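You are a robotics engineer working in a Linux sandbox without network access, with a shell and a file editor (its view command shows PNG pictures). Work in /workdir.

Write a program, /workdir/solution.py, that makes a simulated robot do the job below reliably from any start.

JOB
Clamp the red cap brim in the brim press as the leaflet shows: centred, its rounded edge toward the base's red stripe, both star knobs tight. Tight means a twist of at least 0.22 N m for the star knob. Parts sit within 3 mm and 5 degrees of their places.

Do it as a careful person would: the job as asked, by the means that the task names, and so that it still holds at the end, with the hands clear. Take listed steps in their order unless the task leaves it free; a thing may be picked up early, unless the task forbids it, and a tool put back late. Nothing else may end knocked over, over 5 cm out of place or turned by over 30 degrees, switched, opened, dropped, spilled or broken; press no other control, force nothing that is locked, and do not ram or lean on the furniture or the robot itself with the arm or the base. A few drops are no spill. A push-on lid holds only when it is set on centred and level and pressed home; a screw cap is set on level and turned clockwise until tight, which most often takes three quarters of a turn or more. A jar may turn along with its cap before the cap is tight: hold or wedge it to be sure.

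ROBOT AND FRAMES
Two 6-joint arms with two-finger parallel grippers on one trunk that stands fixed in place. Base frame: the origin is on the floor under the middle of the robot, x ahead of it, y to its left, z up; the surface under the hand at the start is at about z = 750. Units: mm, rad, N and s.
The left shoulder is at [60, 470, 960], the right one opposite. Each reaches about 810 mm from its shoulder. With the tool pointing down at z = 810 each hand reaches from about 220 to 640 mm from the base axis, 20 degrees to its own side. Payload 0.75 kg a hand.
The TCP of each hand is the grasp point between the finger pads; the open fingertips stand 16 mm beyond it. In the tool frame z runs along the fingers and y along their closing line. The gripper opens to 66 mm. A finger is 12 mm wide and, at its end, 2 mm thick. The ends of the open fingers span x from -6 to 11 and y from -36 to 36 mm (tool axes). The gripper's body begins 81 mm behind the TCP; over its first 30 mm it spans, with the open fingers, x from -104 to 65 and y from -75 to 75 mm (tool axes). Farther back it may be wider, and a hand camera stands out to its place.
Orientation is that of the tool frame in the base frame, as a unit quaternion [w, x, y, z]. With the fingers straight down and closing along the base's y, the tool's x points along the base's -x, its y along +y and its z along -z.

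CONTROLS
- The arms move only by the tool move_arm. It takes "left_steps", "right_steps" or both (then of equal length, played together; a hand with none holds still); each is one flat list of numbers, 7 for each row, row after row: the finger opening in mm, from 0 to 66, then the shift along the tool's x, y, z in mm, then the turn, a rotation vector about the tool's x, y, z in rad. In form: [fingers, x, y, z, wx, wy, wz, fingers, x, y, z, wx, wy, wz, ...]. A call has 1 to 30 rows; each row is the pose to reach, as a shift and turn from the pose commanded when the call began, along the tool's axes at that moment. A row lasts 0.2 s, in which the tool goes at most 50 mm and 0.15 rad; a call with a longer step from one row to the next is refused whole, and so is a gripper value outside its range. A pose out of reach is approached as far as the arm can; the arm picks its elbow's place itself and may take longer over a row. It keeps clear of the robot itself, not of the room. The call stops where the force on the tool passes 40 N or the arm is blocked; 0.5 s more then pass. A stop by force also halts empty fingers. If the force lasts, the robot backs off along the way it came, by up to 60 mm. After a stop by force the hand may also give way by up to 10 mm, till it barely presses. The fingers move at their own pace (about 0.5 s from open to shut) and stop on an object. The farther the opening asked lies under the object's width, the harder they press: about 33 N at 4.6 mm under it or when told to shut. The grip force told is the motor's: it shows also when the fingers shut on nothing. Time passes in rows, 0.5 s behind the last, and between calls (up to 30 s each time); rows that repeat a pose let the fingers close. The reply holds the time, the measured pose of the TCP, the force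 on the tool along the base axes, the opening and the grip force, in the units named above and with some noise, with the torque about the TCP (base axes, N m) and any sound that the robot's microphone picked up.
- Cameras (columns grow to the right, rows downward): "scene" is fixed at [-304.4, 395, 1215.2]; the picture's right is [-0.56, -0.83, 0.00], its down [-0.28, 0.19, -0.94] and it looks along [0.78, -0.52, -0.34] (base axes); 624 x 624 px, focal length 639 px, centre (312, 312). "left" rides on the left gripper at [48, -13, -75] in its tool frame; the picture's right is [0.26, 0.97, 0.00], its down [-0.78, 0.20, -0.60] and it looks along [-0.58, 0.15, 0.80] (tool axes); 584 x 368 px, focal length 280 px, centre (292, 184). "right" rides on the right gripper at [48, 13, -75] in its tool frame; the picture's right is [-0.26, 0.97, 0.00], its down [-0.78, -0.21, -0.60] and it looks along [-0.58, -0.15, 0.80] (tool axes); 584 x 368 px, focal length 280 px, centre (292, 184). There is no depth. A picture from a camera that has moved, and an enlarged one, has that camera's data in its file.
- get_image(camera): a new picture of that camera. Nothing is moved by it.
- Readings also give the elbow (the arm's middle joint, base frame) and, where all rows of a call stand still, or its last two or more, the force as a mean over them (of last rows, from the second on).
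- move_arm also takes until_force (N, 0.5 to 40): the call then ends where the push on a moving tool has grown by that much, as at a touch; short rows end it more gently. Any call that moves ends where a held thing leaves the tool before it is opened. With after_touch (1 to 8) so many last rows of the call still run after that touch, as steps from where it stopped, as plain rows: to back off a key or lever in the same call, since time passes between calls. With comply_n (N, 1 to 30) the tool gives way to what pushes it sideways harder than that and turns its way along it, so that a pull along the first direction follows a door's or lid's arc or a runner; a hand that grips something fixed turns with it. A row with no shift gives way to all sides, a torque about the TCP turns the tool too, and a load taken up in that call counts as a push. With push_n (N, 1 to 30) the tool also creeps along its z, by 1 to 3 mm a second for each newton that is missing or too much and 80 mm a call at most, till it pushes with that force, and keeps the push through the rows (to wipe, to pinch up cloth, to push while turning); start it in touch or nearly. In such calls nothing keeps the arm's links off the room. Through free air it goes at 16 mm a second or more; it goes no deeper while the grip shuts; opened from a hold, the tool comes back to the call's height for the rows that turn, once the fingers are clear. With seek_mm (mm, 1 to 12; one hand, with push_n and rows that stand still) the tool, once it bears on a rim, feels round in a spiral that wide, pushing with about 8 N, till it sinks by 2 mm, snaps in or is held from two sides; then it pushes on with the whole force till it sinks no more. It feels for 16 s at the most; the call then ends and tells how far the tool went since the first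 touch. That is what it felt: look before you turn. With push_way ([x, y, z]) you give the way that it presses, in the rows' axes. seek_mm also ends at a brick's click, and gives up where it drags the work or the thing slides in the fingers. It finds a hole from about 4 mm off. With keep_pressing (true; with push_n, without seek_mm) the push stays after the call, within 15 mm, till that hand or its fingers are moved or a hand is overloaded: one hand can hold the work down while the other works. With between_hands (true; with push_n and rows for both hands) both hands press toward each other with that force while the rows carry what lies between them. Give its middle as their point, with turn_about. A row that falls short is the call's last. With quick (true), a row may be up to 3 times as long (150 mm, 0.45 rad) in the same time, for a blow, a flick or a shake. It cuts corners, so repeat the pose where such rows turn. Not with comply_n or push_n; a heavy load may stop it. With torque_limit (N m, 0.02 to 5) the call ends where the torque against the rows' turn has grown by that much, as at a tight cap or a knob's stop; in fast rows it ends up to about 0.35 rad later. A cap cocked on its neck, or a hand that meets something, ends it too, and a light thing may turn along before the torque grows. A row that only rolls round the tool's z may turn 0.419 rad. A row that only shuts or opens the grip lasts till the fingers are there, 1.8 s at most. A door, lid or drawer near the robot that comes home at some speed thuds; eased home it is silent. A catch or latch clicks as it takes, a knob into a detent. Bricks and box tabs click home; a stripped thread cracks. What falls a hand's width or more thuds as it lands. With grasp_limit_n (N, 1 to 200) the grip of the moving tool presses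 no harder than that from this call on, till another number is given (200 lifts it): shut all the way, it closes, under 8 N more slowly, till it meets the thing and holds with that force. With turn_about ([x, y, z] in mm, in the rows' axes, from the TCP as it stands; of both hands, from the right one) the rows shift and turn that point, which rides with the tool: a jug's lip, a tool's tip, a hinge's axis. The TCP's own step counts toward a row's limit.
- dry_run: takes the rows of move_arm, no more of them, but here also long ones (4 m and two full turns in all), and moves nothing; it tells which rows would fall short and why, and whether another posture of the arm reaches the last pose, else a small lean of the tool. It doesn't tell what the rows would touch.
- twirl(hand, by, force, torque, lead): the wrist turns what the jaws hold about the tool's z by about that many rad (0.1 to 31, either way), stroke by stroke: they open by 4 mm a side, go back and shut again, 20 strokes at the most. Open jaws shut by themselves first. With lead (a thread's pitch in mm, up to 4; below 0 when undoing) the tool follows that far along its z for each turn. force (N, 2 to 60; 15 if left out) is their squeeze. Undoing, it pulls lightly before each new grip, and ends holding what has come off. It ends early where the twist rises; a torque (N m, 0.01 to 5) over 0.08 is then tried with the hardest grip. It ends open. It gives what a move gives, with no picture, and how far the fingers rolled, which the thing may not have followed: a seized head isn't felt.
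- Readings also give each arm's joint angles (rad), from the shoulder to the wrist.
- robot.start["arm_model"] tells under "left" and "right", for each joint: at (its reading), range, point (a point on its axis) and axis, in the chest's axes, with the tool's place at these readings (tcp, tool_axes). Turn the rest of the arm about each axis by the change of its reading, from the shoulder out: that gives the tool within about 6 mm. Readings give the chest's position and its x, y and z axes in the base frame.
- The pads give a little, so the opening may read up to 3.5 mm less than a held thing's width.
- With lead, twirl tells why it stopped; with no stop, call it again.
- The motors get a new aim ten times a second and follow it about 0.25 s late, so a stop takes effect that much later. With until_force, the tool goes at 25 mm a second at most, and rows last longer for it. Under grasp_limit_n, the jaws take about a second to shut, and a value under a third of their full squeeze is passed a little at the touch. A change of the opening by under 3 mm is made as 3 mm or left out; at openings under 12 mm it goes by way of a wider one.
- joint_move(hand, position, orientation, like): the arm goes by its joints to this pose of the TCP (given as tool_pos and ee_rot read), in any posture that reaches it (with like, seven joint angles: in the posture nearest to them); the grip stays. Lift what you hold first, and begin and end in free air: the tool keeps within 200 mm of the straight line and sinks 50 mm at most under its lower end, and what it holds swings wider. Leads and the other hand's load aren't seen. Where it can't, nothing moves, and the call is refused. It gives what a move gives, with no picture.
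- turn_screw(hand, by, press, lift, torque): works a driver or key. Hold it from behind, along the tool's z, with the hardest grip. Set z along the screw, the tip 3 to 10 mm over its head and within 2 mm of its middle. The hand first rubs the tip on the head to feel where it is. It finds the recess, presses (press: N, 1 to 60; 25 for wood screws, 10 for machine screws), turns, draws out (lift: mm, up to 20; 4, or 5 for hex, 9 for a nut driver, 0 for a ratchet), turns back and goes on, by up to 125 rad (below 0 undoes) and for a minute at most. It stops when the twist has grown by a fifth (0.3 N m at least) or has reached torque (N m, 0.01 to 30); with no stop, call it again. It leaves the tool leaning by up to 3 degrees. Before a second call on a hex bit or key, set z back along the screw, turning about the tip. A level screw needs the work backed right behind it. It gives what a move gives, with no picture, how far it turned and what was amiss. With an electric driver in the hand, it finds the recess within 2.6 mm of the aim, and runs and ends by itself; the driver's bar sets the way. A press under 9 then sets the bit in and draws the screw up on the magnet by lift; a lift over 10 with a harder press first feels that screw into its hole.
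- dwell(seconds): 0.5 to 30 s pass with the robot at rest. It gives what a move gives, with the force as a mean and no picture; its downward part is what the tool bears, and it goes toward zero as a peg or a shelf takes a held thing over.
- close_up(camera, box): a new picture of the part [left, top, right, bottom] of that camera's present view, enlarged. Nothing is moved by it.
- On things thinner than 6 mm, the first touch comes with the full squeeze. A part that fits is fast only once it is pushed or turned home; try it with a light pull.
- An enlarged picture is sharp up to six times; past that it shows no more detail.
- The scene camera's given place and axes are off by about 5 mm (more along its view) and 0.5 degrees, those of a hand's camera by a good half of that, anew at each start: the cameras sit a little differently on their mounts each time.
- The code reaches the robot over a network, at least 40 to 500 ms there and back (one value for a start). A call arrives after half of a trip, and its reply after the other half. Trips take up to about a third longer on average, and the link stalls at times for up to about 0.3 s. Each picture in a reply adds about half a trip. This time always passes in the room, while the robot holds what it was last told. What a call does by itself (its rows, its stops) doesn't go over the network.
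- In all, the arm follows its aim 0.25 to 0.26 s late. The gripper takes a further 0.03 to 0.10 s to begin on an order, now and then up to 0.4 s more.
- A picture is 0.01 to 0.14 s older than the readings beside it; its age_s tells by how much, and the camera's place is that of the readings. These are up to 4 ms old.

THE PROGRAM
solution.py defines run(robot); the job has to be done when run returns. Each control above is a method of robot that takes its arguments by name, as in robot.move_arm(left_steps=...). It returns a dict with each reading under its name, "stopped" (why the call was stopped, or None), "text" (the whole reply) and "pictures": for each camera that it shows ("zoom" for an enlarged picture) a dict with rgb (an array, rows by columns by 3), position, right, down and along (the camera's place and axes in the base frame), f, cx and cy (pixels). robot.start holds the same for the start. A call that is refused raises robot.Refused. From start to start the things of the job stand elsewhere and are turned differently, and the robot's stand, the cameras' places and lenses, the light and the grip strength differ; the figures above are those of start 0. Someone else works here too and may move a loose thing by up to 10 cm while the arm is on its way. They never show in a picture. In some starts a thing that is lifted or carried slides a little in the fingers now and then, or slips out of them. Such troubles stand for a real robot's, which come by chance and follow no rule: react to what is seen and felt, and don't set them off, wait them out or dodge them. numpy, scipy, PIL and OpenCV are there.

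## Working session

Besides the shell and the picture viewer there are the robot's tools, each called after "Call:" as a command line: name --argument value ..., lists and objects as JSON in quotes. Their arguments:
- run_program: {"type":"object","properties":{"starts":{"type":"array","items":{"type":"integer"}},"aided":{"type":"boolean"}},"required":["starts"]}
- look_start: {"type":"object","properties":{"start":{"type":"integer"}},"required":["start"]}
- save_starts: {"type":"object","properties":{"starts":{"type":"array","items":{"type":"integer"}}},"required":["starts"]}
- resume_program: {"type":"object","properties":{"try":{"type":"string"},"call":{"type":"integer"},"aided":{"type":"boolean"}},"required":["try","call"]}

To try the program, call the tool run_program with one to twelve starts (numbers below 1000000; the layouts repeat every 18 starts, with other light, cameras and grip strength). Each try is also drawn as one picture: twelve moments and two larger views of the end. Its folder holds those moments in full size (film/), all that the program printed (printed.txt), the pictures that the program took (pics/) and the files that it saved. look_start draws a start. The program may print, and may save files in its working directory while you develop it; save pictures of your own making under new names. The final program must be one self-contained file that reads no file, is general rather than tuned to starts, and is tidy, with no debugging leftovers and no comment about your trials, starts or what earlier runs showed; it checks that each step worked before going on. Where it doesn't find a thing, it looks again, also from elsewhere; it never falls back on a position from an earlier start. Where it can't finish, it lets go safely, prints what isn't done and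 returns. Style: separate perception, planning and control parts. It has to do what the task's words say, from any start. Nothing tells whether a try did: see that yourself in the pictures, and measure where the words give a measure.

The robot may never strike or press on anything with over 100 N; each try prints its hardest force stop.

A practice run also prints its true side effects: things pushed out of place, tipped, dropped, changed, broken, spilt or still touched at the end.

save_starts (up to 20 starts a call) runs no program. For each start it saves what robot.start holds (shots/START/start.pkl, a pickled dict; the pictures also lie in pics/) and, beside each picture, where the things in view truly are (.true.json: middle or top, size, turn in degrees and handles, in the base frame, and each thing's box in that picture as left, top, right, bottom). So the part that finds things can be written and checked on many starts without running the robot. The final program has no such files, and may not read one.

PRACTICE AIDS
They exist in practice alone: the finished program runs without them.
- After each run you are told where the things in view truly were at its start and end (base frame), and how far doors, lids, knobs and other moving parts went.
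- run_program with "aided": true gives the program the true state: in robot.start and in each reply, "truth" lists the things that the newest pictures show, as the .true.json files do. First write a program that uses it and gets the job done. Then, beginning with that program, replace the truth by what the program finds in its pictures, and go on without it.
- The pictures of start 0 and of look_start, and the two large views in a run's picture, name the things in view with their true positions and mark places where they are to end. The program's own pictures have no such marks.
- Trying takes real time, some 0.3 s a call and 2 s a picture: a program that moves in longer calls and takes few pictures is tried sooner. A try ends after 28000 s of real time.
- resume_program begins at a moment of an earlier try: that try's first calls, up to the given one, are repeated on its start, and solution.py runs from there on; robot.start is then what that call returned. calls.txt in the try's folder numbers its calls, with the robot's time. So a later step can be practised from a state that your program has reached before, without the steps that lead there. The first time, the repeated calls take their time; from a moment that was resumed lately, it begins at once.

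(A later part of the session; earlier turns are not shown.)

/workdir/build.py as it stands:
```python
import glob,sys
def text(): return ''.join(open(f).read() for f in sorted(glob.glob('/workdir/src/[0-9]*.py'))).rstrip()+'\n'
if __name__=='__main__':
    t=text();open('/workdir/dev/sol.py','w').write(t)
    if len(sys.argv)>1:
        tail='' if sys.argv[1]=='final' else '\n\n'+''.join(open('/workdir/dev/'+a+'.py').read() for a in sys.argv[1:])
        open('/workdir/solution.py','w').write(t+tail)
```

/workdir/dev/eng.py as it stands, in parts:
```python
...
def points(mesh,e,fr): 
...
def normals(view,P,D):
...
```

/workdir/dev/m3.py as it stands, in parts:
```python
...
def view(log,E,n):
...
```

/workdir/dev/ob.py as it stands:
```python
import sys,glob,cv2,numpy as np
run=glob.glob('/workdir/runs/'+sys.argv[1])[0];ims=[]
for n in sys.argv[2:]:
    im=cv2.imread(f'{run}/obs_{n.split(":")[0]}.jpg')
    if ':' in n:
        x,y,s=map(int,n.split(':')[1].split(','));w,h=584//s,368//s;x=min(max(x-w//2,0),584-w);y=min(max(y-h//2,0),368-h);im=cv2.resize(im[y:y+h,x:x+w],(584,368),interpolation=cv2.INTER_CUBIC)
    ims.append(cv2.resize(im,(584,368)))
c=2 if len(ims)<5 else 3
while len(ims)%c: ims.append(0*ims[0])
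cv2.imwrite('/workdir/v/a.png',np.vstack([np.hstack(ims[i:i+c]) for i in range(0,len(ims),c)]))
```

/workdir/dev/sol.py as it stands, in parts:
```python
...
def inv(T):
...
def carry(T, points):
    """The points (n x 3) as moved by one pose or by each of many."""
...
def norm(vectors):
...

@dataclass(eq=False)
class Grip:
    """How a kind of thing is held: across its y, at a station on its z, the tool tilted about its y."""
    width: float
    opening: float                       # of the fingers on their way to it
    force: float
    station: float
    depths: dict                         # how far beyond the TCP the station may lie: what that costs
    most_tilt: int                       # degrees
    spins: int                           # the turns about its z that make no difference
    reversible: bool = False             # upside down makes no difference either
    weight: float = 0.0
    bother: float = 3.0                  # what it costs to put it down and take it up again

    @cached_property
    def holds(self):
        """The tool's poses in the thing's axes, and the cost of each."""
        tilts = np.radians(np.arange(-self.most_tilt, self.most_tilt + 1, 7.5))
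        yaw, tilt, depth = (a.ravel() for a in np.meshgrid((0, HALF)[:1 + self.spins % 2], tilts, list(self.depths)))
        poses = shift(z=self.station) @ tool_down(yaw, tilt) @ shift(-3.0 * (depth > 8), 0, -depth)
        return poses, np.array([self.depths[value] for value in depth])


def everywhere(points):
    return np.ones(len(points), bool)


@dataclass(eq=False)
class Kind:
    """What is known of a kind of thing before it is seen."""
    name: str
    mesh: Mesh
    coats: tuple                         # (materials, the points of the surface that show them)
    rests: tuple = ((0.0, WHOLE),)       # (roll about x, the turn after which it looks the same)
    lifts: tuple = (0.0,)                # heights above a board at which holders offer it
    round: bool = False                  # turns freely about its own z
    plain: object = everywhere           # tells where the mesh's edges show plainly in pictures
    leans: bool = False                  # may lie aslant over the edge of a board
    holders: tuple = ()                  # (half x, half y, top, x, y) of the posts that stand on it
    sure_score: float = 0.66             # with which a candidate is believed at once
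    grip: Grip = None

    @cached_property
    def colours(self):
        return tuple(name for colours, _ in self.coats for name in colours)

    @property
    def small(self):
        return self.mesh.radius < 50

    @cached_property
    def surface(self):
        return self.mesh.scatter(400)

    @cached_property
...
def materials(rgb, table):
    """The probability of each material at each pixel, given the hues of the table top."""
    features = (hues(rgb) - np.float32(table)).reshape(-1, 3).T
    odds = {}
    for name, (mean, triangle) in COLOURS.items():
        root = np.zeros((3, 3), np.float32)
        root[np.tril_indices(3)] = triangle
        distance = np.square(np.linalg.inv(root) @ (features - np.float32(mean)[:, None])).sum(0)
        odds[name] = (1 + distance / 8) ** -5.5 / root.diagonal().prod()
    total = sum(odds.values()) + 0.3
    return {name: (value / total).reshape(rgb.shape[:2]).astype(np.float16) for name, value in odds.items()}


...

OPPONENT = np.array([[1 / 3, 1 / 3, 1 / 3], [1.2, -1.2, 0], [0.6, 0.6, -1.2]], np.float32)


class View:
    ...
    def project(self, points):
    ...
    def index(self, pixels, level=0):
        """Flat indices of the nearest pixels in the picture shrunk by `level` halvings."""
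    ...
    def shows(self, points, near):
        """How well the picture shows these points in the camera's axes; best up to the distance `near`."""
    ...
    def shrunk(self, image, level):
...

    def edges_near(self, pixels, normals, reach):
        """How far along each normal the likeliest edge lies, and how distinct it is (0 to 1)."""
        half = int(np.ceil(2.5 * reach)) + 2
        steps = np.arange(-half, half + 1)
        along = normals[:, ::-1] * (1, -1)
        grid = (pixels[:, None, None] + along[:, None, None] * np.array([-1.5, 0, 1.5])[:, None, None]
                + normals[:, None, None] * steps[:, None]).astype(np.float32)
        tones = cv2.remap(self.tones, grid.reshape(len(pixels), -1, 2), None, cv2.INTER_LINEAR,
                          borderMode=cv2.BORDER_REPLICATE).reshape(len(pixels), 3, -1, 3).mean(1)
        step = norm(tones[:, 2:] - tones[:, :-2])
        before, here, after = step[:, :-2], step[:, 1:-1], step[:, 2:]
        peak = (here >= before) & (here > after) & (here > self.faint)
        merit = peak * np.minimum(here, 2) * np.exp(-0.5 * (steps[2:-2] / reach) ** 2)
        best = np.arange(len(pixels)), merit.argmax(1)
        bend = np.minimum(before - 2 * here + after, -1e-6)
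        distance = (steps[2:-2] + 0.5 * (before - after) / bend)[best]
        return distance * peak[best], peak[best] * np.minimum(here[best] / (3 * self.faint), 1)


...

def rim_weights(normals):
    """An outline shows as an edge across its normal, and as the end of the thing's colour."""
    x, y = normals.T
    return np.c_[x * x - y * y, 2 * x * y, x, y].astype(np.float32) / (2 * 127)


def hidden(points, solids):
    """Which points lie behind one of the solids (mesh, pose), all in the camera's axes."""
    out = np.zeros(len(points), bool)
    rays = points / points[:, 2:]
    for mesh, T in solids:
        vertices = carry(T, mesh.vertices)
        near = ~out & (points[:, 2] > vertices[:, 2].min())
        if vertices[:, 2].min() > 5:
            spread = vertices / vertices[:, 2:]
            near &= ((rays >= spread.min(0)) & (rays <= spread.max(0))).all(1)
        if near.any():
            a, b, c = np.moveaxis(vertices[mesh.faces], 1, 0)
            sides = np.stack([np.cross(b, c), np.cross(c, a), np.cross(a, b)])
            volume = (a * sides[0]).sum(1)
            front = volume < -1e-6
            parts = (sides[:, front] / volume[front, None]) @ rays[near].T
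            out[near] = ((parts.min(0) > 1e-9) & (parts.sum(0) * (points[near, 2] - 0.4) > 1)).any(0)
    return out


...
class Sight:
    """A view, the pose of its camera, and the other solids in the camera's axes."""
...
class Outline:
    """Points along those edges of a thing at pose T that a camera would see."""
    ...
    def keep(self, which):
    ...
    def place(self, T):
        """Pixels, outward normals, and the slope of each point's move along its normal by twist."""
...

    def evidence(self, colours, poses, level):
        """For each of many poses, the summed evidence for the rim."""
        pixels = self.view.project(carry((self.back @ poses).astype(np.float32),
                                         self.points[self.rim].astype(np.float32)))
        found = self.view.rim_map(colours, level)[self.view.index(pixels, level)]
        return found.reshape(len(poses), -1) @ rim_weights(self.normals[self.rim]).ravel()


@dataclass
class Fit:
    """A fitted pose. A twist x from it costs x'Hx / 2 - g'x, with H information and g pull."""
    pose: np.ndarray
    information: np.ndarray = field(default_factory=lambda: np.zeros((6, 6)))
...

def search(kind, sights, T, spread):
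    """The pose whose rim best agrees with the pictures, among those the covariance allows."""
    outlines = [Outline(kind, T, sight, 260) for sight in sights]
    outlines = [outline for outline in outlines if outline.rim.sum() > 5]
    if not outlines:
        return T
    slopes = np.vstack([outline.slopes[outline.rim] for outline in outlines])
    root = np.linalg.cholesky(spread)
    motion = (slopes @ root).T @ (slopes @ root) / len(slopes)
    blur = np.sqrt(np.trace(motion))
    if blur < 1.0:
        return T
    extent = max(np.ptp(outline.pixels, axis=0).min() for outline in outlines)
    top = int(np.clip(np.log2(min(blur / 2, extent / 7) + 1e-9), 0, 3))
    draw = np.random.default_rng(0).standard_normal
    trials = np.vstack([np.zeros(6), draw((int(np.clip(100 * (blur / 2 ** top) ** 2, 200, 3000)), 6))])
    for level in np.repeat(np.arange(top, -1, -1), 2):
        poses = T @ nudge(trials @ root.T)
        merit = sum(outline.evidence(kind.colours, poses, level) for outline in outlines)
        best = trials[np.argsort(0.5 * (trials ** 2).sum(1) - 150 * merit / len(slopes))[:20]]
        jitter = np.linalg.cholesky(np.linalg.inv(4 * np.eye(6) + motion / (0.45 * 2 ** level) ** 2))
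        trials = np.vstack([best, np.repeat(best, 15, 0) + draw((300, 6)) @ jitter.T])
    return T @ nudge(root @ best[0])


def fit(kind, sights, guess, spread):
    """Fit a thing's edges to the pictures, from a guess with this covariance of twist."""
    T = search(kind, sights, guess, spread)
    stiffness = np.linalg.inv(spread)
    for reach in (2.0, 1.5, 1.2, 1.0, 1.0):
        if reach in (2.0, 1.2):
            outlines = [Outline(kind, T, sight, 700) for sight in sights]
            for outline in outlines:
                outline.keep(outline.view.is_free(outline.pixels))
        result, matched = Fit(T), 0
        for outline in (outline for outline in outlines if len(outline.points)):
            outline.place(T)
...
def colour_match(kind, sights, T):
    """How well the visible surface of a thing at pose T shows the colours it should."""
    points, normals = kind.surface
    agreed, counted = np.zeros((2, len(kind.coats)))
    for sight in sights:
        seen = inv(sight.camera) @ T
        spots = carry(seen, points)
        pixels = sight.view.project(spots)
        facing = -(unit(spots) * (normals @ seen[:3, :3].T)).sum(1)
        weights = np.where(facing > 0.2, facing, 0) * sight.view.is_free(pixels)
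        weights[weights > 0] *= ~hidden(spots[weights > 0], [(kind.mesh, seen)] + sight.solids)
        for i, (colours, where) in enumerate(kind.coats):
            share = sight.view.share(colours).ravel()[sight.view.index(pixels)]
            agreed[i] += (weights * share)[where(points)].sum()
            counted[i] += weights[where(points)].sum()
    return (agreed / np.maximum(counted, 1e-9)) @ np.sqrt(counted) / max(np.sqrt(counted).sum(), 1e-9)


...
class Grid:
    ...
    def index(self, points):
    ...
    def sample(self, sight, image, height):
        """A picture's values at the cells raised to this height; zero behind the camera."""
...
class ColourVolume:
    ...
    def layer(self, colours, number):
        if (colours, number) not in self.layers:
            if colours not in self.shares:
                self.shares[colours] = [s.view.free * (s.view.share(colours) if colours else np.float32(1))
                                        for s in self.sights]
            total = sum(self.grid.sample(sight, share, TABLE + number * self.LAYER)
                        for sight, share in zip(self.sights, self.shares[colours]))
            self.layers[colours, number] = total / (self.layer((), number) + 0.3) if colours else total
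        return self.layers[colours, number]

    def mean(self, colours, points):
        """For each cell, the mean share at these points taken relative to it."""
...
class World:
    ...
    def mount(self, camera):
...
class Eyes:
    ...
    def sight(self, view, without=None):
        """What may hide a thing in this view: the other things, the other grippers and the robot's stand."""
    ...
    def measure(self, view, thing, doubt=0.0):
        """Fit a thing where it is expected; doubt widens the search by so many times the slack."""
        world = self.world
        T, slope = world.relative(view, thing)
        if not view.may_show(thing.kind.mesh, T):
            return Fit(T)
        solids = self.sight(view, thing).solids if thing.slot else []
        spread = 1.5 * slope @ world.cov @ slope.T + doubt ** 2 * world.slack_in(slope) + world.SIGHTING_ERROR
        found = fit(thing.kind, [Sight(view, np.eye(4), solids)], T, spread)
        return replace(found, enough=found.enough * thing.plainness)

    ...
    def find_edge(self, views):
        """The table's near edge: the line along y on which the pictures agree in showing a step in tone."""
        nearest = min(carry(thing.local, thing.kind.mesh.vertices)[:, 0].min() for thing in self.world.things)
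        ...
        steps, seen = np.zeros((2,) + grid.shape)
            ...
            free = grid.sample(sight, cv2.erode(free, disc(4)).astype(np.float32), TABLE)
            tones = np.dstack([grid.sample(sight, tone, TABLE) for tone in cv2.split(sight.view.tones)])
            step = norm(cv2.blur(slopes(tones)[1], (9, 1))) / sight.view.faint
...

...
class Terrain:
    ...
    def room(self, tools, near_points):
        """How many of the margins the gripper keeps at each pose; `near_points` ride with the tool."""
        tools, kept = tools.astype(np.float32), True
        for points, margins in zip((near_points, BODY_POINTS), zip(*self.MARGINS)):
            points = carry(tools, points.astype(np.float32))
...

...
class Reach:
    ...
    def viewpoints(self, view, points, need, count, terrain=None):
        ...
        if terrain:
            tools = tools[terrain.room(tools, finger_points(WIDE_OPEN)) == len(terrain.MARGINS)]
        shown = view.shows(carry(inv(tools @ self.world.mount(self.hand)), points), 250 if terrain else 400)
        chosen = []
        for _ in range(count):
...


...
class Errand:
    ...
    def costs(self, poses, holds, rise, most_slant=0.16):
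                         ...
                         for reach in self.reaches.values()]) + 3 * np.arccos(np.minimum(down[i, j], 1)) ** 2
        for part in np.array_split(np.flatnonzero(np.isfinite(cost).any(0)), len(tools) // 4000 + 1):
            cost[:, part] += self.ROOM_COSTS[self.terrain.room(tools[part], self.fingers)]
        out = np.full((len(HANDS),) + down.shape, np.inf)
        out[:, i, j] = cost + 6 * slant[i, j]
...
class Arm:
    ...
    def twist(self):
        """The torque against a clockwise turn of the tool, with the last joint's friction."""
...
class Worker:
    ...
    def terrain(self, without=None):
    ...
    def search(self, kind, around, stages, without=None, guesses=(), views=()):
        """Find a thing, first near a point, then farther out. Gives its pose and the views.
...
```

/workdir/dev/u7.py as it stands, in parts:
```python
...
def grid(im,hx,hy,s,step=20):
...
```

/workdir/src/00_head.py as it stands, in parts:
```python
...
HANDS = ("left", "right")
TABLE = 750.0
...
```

View /workdir/v/a.png

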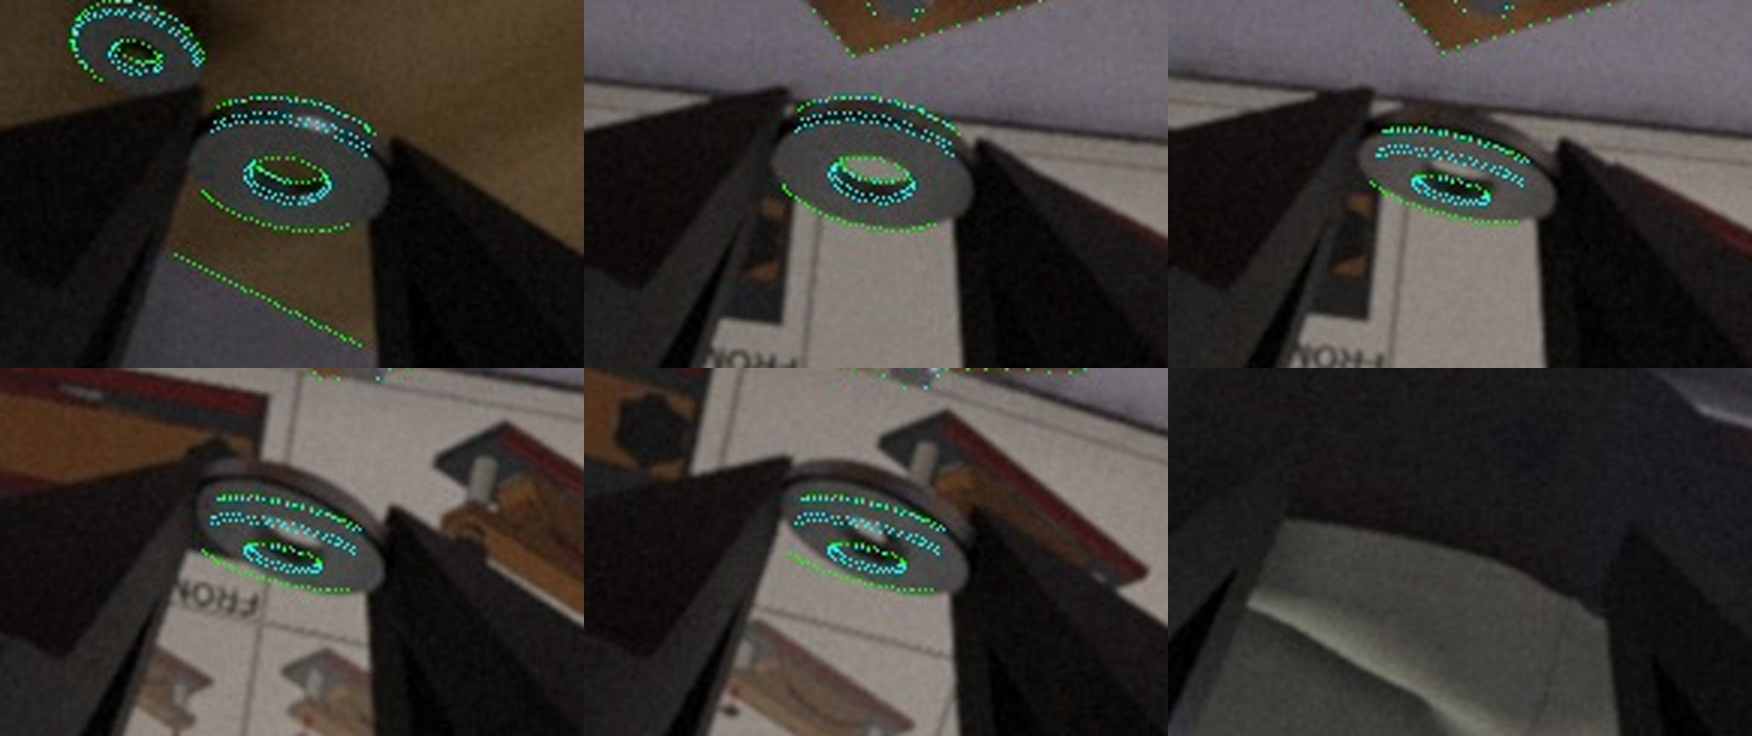

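```bash
cd /workdir && python dev/ob.py 030_start200 242 252 256 258 273 290; awk -F'[][ ]' '$2>=330 && $2<=420' runs/030_start200/trace.txt | grep -v " at " | cut -c1-150 | head -60
```

```text
[333 800s] see left 331 B100 wash4 wash27
[333 800s] see left 333 pres68 uppe95 pres85 leaf97 B100 uppe85 brim60 wash12
[333 800s] REFIND washer 
[339 812s] see left 335 leaf74 B64
[339 812s] see left 337 leaf99 B100
[339 812s] see left 339 pres47 uppe76 uppe77 leaf92 B81 B95 pres50 brim51 slee87
[339 812s] cand washer 56@[590, 447, 749] 25@[480, 120, 841]
[343 821s] see left 341 leaf58 B100
[343 821s] see left 343 pres30 lowe79 uppe77 uppe74 leaf54 B92 pres27 lowe82 brim62 slee83
[343 821s] cand washer 41@[589, 447, 750] 21@[485, 119, 841]
[349 835s] see left 345 leaf74 B100
[349 835s] see left 347 pres93 uppe90 leaf80 B84 uppe87 slee72
[349 835s] see left 349 uppe97 leaf67 B46 B61
[349 835s] cand washer 43@[589, 447, 751] 17@[469, 124, 836]
[353 850s] see left 351 pres88 uppe89 uppe90 B0 B100 B100 pres94 lowe81 brim97 slee100
[353 850s] see left 353 pres77 uppe81 uppe83 B100 pres75 slee97
[353 850s] cand washer 42@[588, 447, 750] 14@[485, 124, 840]
[359 869s] see left 355 leaf57 B68
[359 869s] see left 357 uppe97 leaf84 B53 brim100
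[359 869s] see left 359 B76
[359 869s] cand washer 63@[446, -226, 765] 34@[590, 447, 749]
[359 869s] see left 335 leaf73 B55
[359 869s] see left 337 leaf99 B100
[359 869s] see left 339 pres47 uppe77 uppe77 leaf93 B53 B93 pres47 brim65 slee86
[359 869s] see left 341 leaf59 B94
[359 869s] see left 343 pres37 lowe70 uppe83 uppe84 leaf56 B93 pres33 lowe76 brim76 slee85
[359 869s] see left 345 leaf80 B100
[359 869s] see left 347 pres93 uppe87 leaf81 B76 uppe87 slee72
[359 869s] see left 349 uppe91 leaf69 B42 B61
[359 869s] see left 351 pres92 lowe78 uppe90 uppe90 B100 B100 pres94 lowe84 brim100 slee100
[359 869s] see left 353 pres75 uppe83 uppe83 B100 pres74 slee90
[359 869s] see left 355 leaf67 B68
[359 869s] see left 357 uppe98 leaf88 B57 brim100 wash69
[359 869s] see left 359 B56
[359 869s] PRINT    miss washer [-218.6 -272.9  -67.1] [ 18.7 -10.3   0.3]
[359 869s] TAKE washer right 
[362 885s] see right 362 pres92 B29 B100 wash4 wash4 wash87
[362 885s] PRINT Trouble: the washer is not where it should be.
[363 889s] REFIND washer 
[370 903s] see right 366 pres91 B100 star87 star81 wash89
[370 903s] see right 368 leaf100 B100 star81 star52 wash96
[370 903s] see right 370 B65 star93
[370 903s] cand washer 22@[575, -191, 763] 20@[297, -192, 771]
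[374 918s] see right 372 pres90 lowe100 uppe86 pres92 leaf94 B98 uppe85 lowe52 brim10 slee70 star96 star96 wash92
[374 918s] see right 374 pres92 leaf100 B99
[374 918s] cand washer 61@[306, 14, 843] 29@[283, -3, 840]
[381 940s] see right 376 B60 star95 star94 wash86
[381 940s] see right 378 pres58 lowe65 uppe63 uppe72 B65 B92 pres54 lowe50 brim93 slee86 slee96 star92 star79 wash86
[381 940s] see right 381 B95
[381 940s] cand washer 44@[478, 122, 844] 37@[290, 6, 838]
[386 961s] see left 384 pres88 lowe89 uppe90 uppe90 B0 B100 pres90 lowe79 brim80 slee100
[386 961s] see left 386 pres86 uppe84 uppe84 B100 pres84 slee97
[386 961s] cand washer 50@[301, 12, 837] 32@[286, -5, 840]
[393 988s] see right 389 pres75 pres85 B71 slee31 star90 star85 wash76
[393 988s] see right 391 pres52 pres65 pres65 B88 pres47 star95 star77 wash83
[393 988s] see right 393 pres78 lowe65 uppe75 pres80 B46 B69 uppe55 star92
[393 988s] cand washer 65@[289, 0, 767] 26@[305, 29, 837]
[393 988s] see right 366 pres94 B100 star88 star83 wash88
[393 988s] see right 368 leaf100 B100 star86 star52 wash96
[393 988s] see right 370 B65 star91
```

View /workdir/v/a.png

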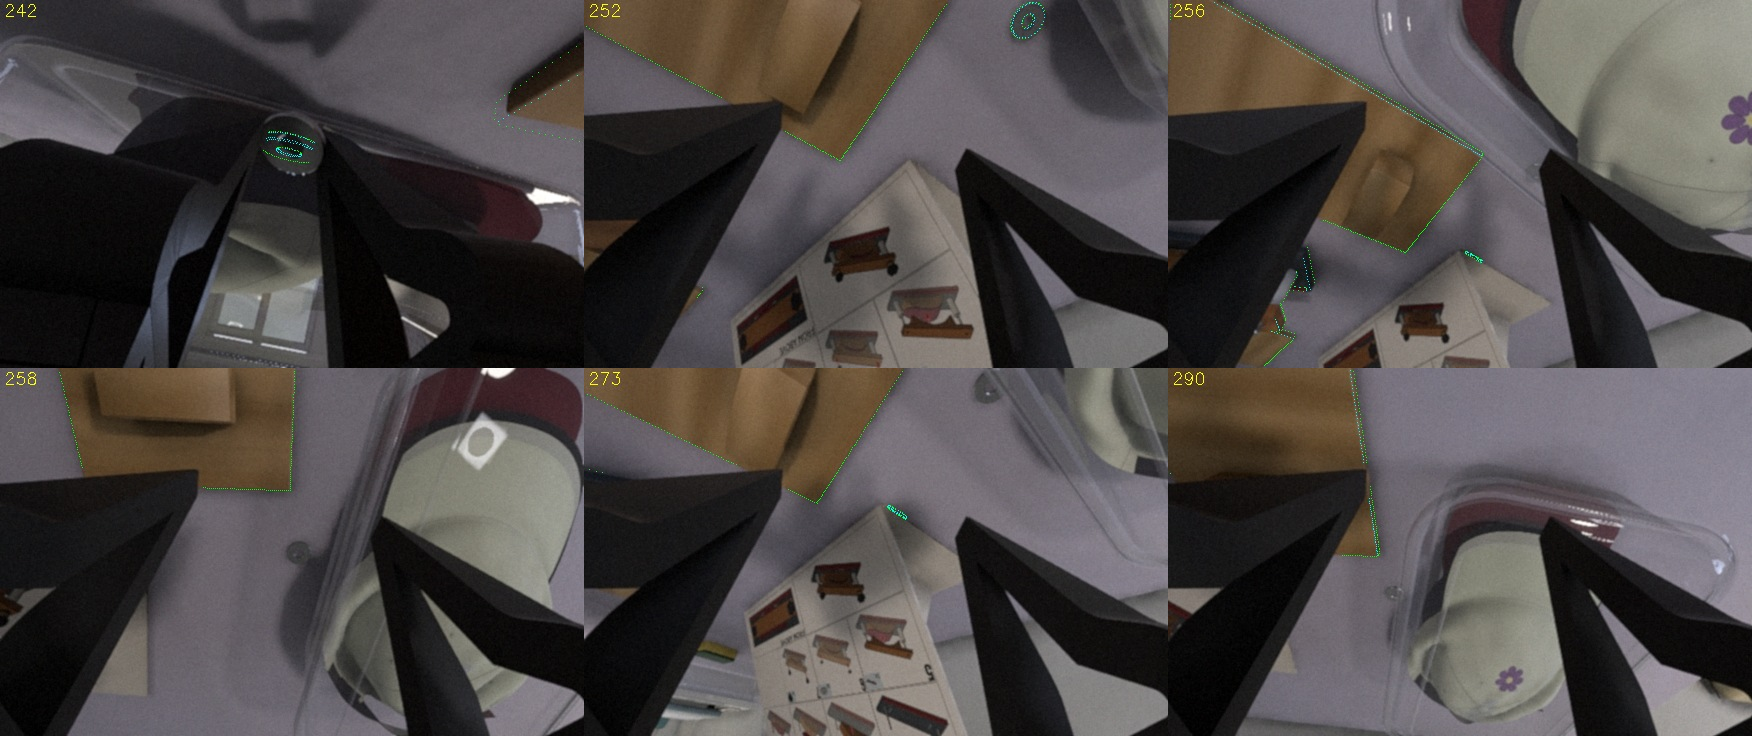

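View /workdir/v/a.png

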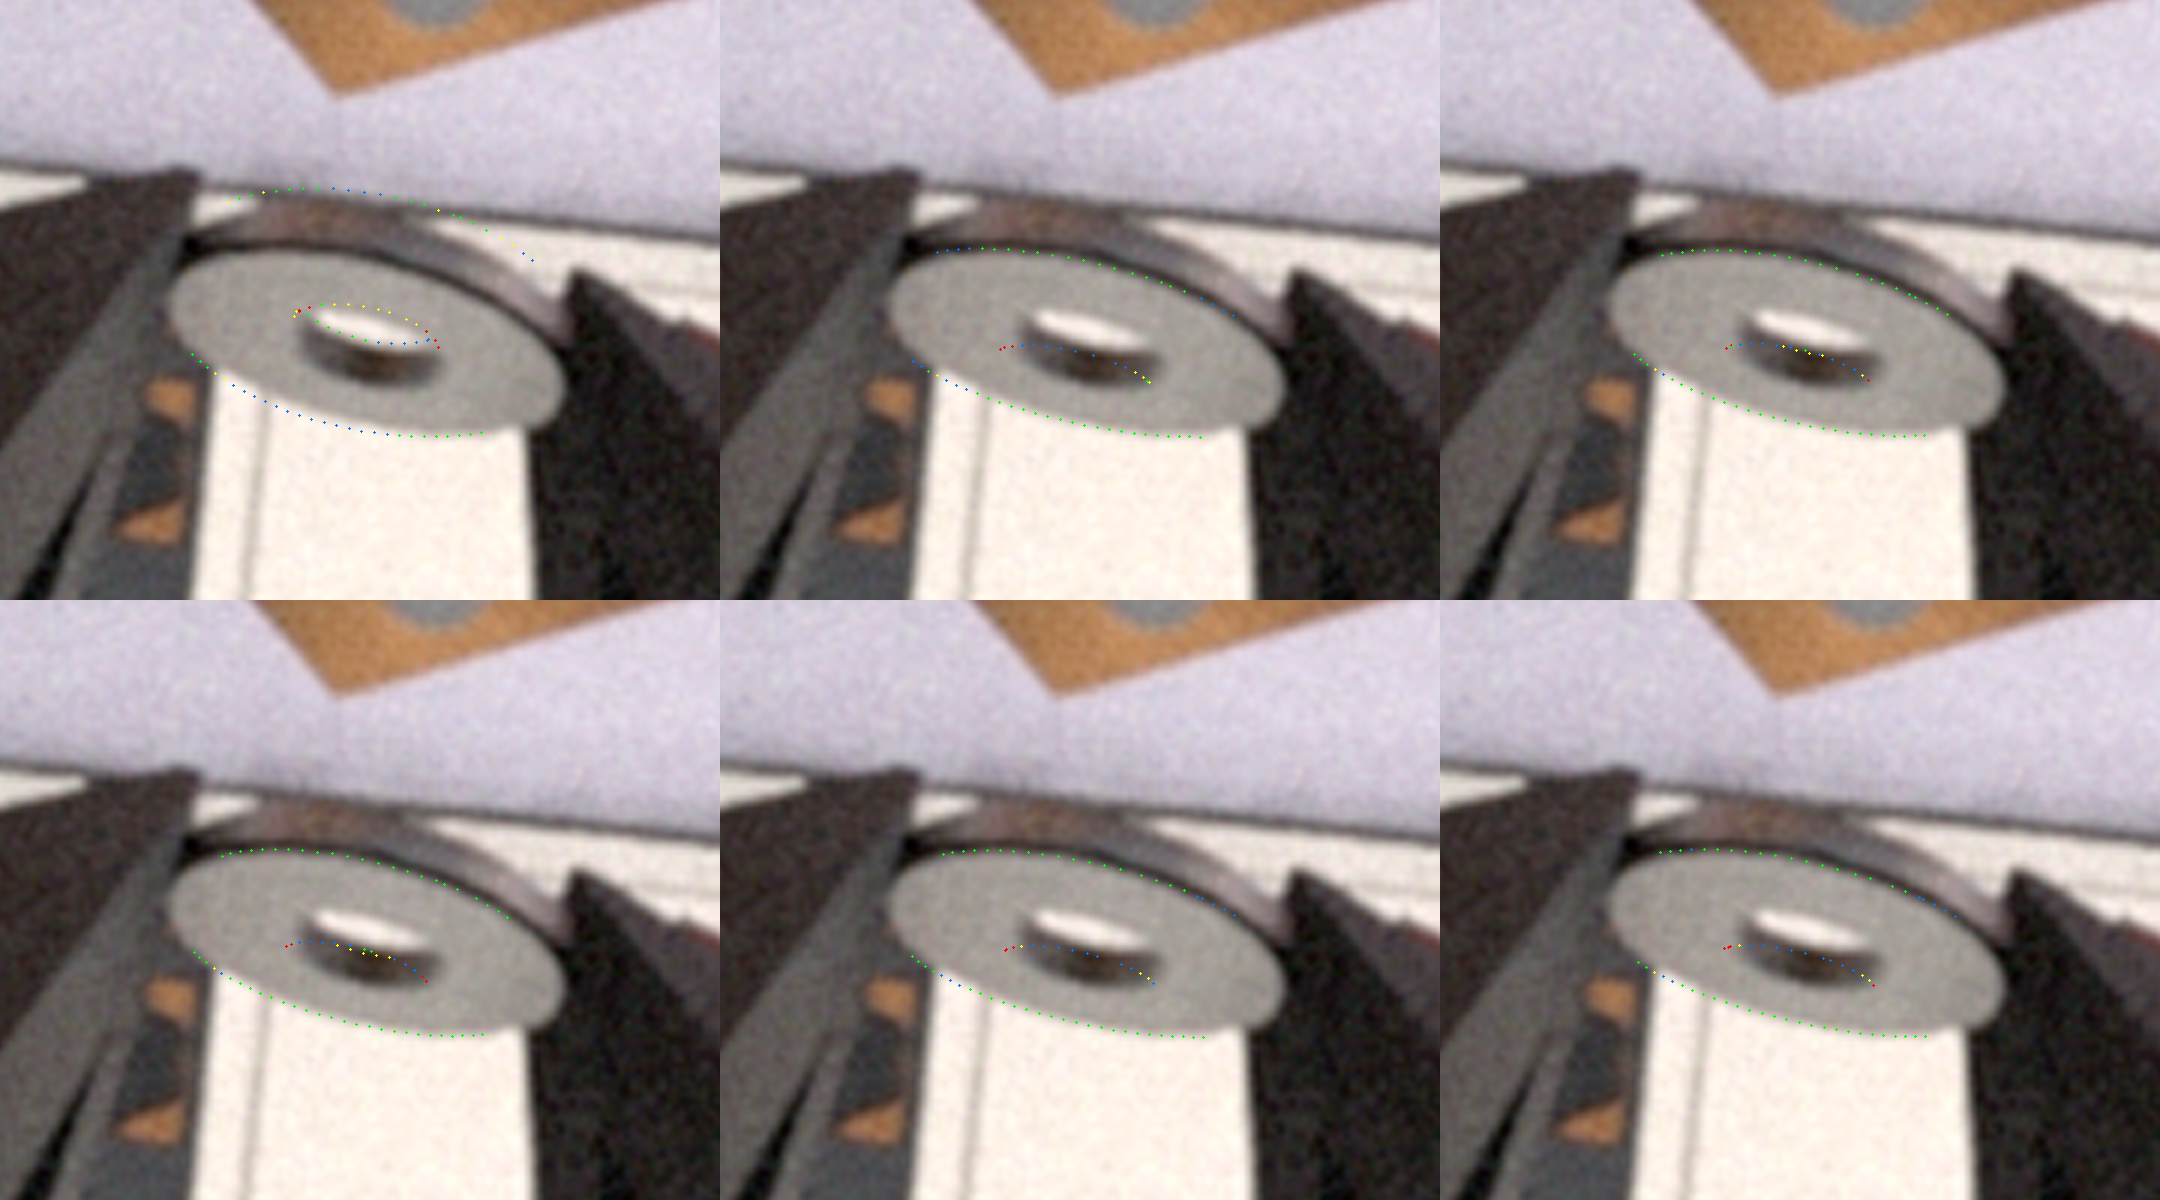

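```bash
cd /workdir && for r in 202 203 204 206 207 210; do echo "== $r: $(ls runs/030_start$r | tr '\n' ' ' | cut -c1-150)"; tail -1 runs/030_start$r/trace.txt | cut -c1-120; ls runs/030_start$r/pics | wc -l; stat -c '%y' runs/030_start$r/trace.txt; done; stat -c '%y' runs/030_start201/trace.txt runs/030_start211/trace.txt runs/030_start200/ck_*place* runs/030_start205/ck_*place*; nproc; df -h /workdir | tail -1; ps aux --sort=-rss | head -5 | cut -c1-160
```

```text
== 202: pics printed.txt solution.py trace.txt 
[38 88s] cand upper mould 88@[364, -195, 780] 38@[286, -195, 780]
40
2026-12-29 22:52:49.327158790 +0000
== 203: pics printed.txt solution.py trace.txt 
[40 96s] cand sleeve 86@[418, -194, 786] 78@[309, -239, 786] 46@[362, -164, 750]
40
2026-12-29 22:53:23.255157266 +0000
== 204: pics printed.txt solution.py trace.txt 
[40 89s] cand upper mould 67@[441, -331, 780] 28@[420, -336, 781]
40
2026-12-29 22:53:02.815158184 +0000
== 206: pics printed.txt solution.py trace.txt 
[40 91s] cand upper mould 88@[470, -337, 779] 39@[403, -333, 779]
40
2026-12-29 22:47:43.103172542 +0000
== 207: pics printed.txt solution.py trace.txt 
[40 91s] cand upper mould 96@[430, -296, 776] 33@[348, -299, 774]
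40
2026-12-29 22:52:43.023159073 +0000
== 210: pics printed.txt solution.py trace.txt 
[39 96s] cand upper mould 89@[408, -246, 780] 34@[429, -247, 783]
40
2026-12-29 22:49:40.691167261 +0000
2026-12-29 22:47:43.411172528 +0000
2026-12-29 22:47:39.111172721 +0000
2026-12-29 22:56:31.575148809 +0000
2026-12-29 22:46:55.215174693 +0000
2
/dev/vda        252G  5.5G   76G   7% /
USER       PID %CPU %MEM    VSZ   RSS TTY      STAT START   TIME COMMAND
root         1  0.3  0.3  67340 14956 ?        S<Ll Dec29   3:47 /process_api --firecracker-init --addr 0.0.0.0:2024 --max-ws-buffer-size 32768 --block-local-co
agent    15925  0.0  0.1   7112  4212 ?        R    00:11   0:00 ps aux --sort=-rss
agent      434  0.0  0.0   5980  3492 ?        Ss   Dec29   0:01 bash /dev/fd/3
```

```bash
cd /workdir && cat > /tmp/e3.py <<'EOF'
import sys,re
sys.path.insert(0,'/workdir/dev'); from ed import *
sub('28','''    """The probability of each material at each pixel, given the hues of the table top."""''',
'''    """The probability (0 to 255) of each material at each pixel, given the hues of the table top."""''')
sub('28','''    total = sum(odds.values()) + 0.3
    return {name: (value / total).reshape(rgb.shape[:2]).astype(np.float16) for name, value in odds.items()}
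''','''    total = (sum(odds.values()) + 0.3) / 255
    return {name: (value / total).reshape(rgb.shape[:2]).astype(np.uint8) for name, value in odds.items()}
''')
cut('30','''    @cached_property
    def tones(self):''','''    def edges_near(''','''    @cached_property
    def tones(self):
        """Brightness and two colour differences, with about the same grain at all levels; in units of TONE."""
        tones = cv2.GaussianBlur(np.sqrt(self.rgb.astype(np.float32) + 4) @ OPPONENT.T, (0, 0), 0.6)
        return np.round(tones / TONE).astype(np.int16)

    @cached_property
    def faint(self):
        """The step in tone that just stands out from the grain."""
        return max(0.15, 2.5 * TONE * np.median(norm(self.tones[::4, 2::4] - self.tones[::4, :-2:4])))

    def share(self, colours):
        """How likely (0 to 255) each pixel shows one of these materials."""
        if "materials" not in self.maps:
            self.maps["materials"] = materials(self.rgb, self.table)
        return sum(self.maps["materials"][name] for name in colours)

    def packed(self, field, level):
        """A field of vectors up to length 1 as bytes; zero where the picture is masked."""
        free = self.shrunk(self.free.astype(np.float32), level) > 0.99
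        free = cv2.erode(free.astype(np.uint8), np.ones((3, 3), np.uint8), borderValue=0)
        return (np.round(field.clip(-1, 1) * 127) * free[..., None]).astype(np.int8).reshape(-1, 2)

    def edge_map(self, level):
        """Per pixel, how distinct an edge is, as a vector at twice the angle of its normal."""
        if level not in self.maps:
            gx, gy = slopes(self.shrunk(self.tones * TONE, level))
            xx, yy, xy = (gx * gx).sum(2), (gy * gy).sum(2), (gx * gy).sum(2)
            self.maps[level] = self.packed(np.dstack([xx - yy, 2 * xy]) / (xx + yy + 0.5 ** 2)[..., None], level)
        return self.maps[level]

    def fade_map(self, colours, level):
        """Per pixel, the way in which these colours fade out. Only the latest colours' maps are kept."""
        maps = self.maps.get("fades", {}).get(colours, {})
        self.maps["fades"] = {colours: maps}
        if level not in maps:
            maps[level] = self.packed(np.dstack(slopes(self.shrunk(self.share(colours), level))) / -255, level)
        return maps[level]

''')
sub('30','''[0.6, 0.6, -1.2]], np.float32)
''','''[0.6, 0.6, -1.2]], np.float32)
TONE = np.float32(0.001)
''')
sub('30','''        tones = cv2.remap(self.tones, grid.reshape(len(pixels), -1, 2), None, cv2.INTER_LINEAR,
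                          borderMode=cv2.BORDER_REPLICATE).reshape(len(pixels), 3, -1, 3).mean(1)
''','''        tones = cv2.remap(self.tones, grid.reshape(len(pixels), -1, 2), None, cv2.INTER_LINEAR,
                          borderMode=cv2.BORDER_REPLICATE).reshape(len(pixels), 3, -1, 3).mean(1) * TONE
''')
cut('30','def rim_weights(','def hidden(','')
cut('30','''    def evidence(self, colours, poses, level):''','''@dataclass
class Fit:''','''    def evidence(self, colours, poses, level):
        """For each of many poses, how well the points lie on edges across their normals where the colours end."""
        pixels = self.view.project(carry((self.back @ poses).astype(np.float32), self.points.astype(np.float32)))
        at, (x, y) = self.view.index(pixels, level), self.normals.T
        terms = [(self.view.edge_map(level), np.c_[x * x - y * y, 2 * x * y])]
        if colours:
            terms.append((self.view.fade_map(colours, level), self.normals))
        return np.mean([field[at].reshape(len(poses), -1) @ ways.ravel().astype(np.float32)
                        for field, ways in terms], 0) / 127


''')
sub('30','''def search(kind, sights, T, spread):
    """The pose whose rim best agrees with the pictures, among those the covariance allows."""
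    outlines = [Outline(kind, T, sight, 260) for sight in sights]
    outlines = [outline for outline in outlines if outline.rim.sum() > 5]
    if not outlines:
        return T
    slopes = np.vstack([outline.slopes[outline.rim] for outline in outlines])
''','''def search(kind, sights, T, spread, colours):
    """The best pose that the covariance allows: by the rim and these colours, or without any by all edges."""
    outlines = [Outline(kind, T, sight, 260) for sight in sights]
    outlines = [outline for outline in outlines if outline.rim.sum() > 5]
    if not outlines:
        return T
    extent = max(np.ptp(outline.pixels, axis=0).min() for outline in outlines)
    for outline in outlines if colours else ():
        outline.keep(outline.rim)
        outline.place(T)
    slopes = np.vstack([outline.slopes for outline in outlines])
''')
sub('30','''        return T
    extent = max(np.ptp(outline.pixels, axis=0).min() for outline in outlines)
    top =''','''        return T
    top =''')
sub('30','outline.evidence(kind.colours, poses, level)','outline.evidence(colours, poses, level)')
sub('30','''def fit(kind, sights, guess, spread):
    """Fit a thing's edges to the pictures, from a guess with this covariance of twist."""
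    T = search(kind, sights, guess, spread)
''','''def fit(kind, sights, guess, spread, by_colour=True):
    """Fit a thing's edges to the pictures, from a guess with this covariance of twist."""
    T = search(kind, sights, guess, spread, kind.colours if by_colour else ())
''')
sub('30','share = sight.view.share(colours).ravel()[sight.view.index(pixels)]','share = sight.view.share(colours).ravel()[sight.view.index(pixels)] / 255')
sub('30','''                self.shares[colours] = [s.view.free * (s.view.share(colours) if colours else np.float32(1))
                                        for s in self.sights]
            total = sum(self.grid.sample(sight, share, TABLE + number * self.LAYER)
''','''                self.shares[colours] = [s.view.free * (s.view.share(colours) if colours else 255) for s in self.sights]
            total = sum(self.grid.sample(sight, share, TABLE + number * self.LAYER) / np.float32(255)
''')
sub('40','for tone in cv2.split(sight.view.tones)','for tone in cv2.split(sight.view.tones * TONE)')
sub('40','''        found = fit(thing.kind, [Sight(view, np.eye(4), solids)], T, spread)
''','''        sights = [Sight(view, np.eye(4), solids)]
        found = fit(thing.kind, sights, T, spread)
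        if found.match < 0.85 and thing.slot and thing.parent in HANDS:   # bright and dark faces mislead the search
            found = max(found, fit(thing.kind, sights, T, spread, by_colour=False), key=lambda other: other.match)
''')
sub('50','''        shown = view.shows(carry(inv(tools @ self.world.mount(self.hand)), points), 250 if terrain else 400)
''','''        shown = np.vstack([view.shows(carry(part, points), 250 if terrain else 400).astype(np.float32)
                           for part in np.array_split(inv(tools @ self.world.mount(self.hand)), 20)])
''')
sub('50','''        for part in np.array_split(np.flatnonzero(np.isfinite(cost).any(0)), len(tools) // 4000 + 1):
            cost[:, part] += self.ROOM_COSTS[self.terrain.room(tools[part], self.fingers)]
''','''        reached = np.isfinite(cost).any(0)
        cost[:, reached] += self.ROOM_COSTS[self.terrain.room(tools[reached], self.fingers)]
''')
sub('50','''        tools, kept = tools.astype(np.float32), True
''','''        if len(tools) > 1000:
            return np.concatenate([self.room(part, near_points) for part in np.array_split(tools, 4)])
        tools, kept = tools.astype(np.float32), True
''')
EOF
python /tmp/e3.py && python build.py && cd dev && sed -i 's/^job=replay(sys.argv\[1\]/import rp;rp.VIEWS=type("D",(dict,),{"__setitem__":lambda *a:None})()\njob=replay(sys.argv[1]/' t_mem.py && time OMP_NUM_THREADS=1 python t_mem.py 030_start200 130 2>&1 | tail -30;  OMP_NUM_THREADS=1 python t_w.py 2>&1 | tail -19 | head -12
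```

```text
import 79
Reach viewpoints 93 -> 114 now 106
Reach viewpoints 115 -> 121 now 97
Eyes find_boards 158 -> 177 now 177
Eyes calibrate 179 -> 242 now 211
Trouble: the left arm fell short of its goal.
DIVERGED at 87 move_arm get_image
end 243 226
 [ 0.    0.    0.    1.  ]]
0.3 76 0.57 [-0.04 -0.05 -0.1  -0.01 -0.12 -0.  ]
washer 76 0.57 faint 0.4297674083738282
1.5 76 0.63 [-0.57 -0.12 -0.47 -0.02 -0.12 -0.  ]
washer 76 0.63 faint 0.4297674083738282
4.5 76 0.72 [-0.99 -0.33 -0.75 -0.03 -0.13 -0.  ]
washer 76 0.72 faint 0.4297674083738282
10 69 0.75 [-11.79  -1.28  -5.96  -0.03  -0.2   -0.01]
washer 69 0.75 faint 0.4297674083738282
(np.float64(0.71), np.int64(75), array([-0.33, -0.19, -0.32, -0.02, -0.13, -0.  ]))
(np.float64(0.7), np.int64(79), array([-0.17, -0.11, -0.21, -0.02, -0.13, -0.  ]))
(np.float64(0.69), np.int64(77), array([-1.54, -0.22, -1.07, -0.02, -0.12, -0.  ]))
real	0m40.704s
user	0m40.485s
sys	0m0.276s
```

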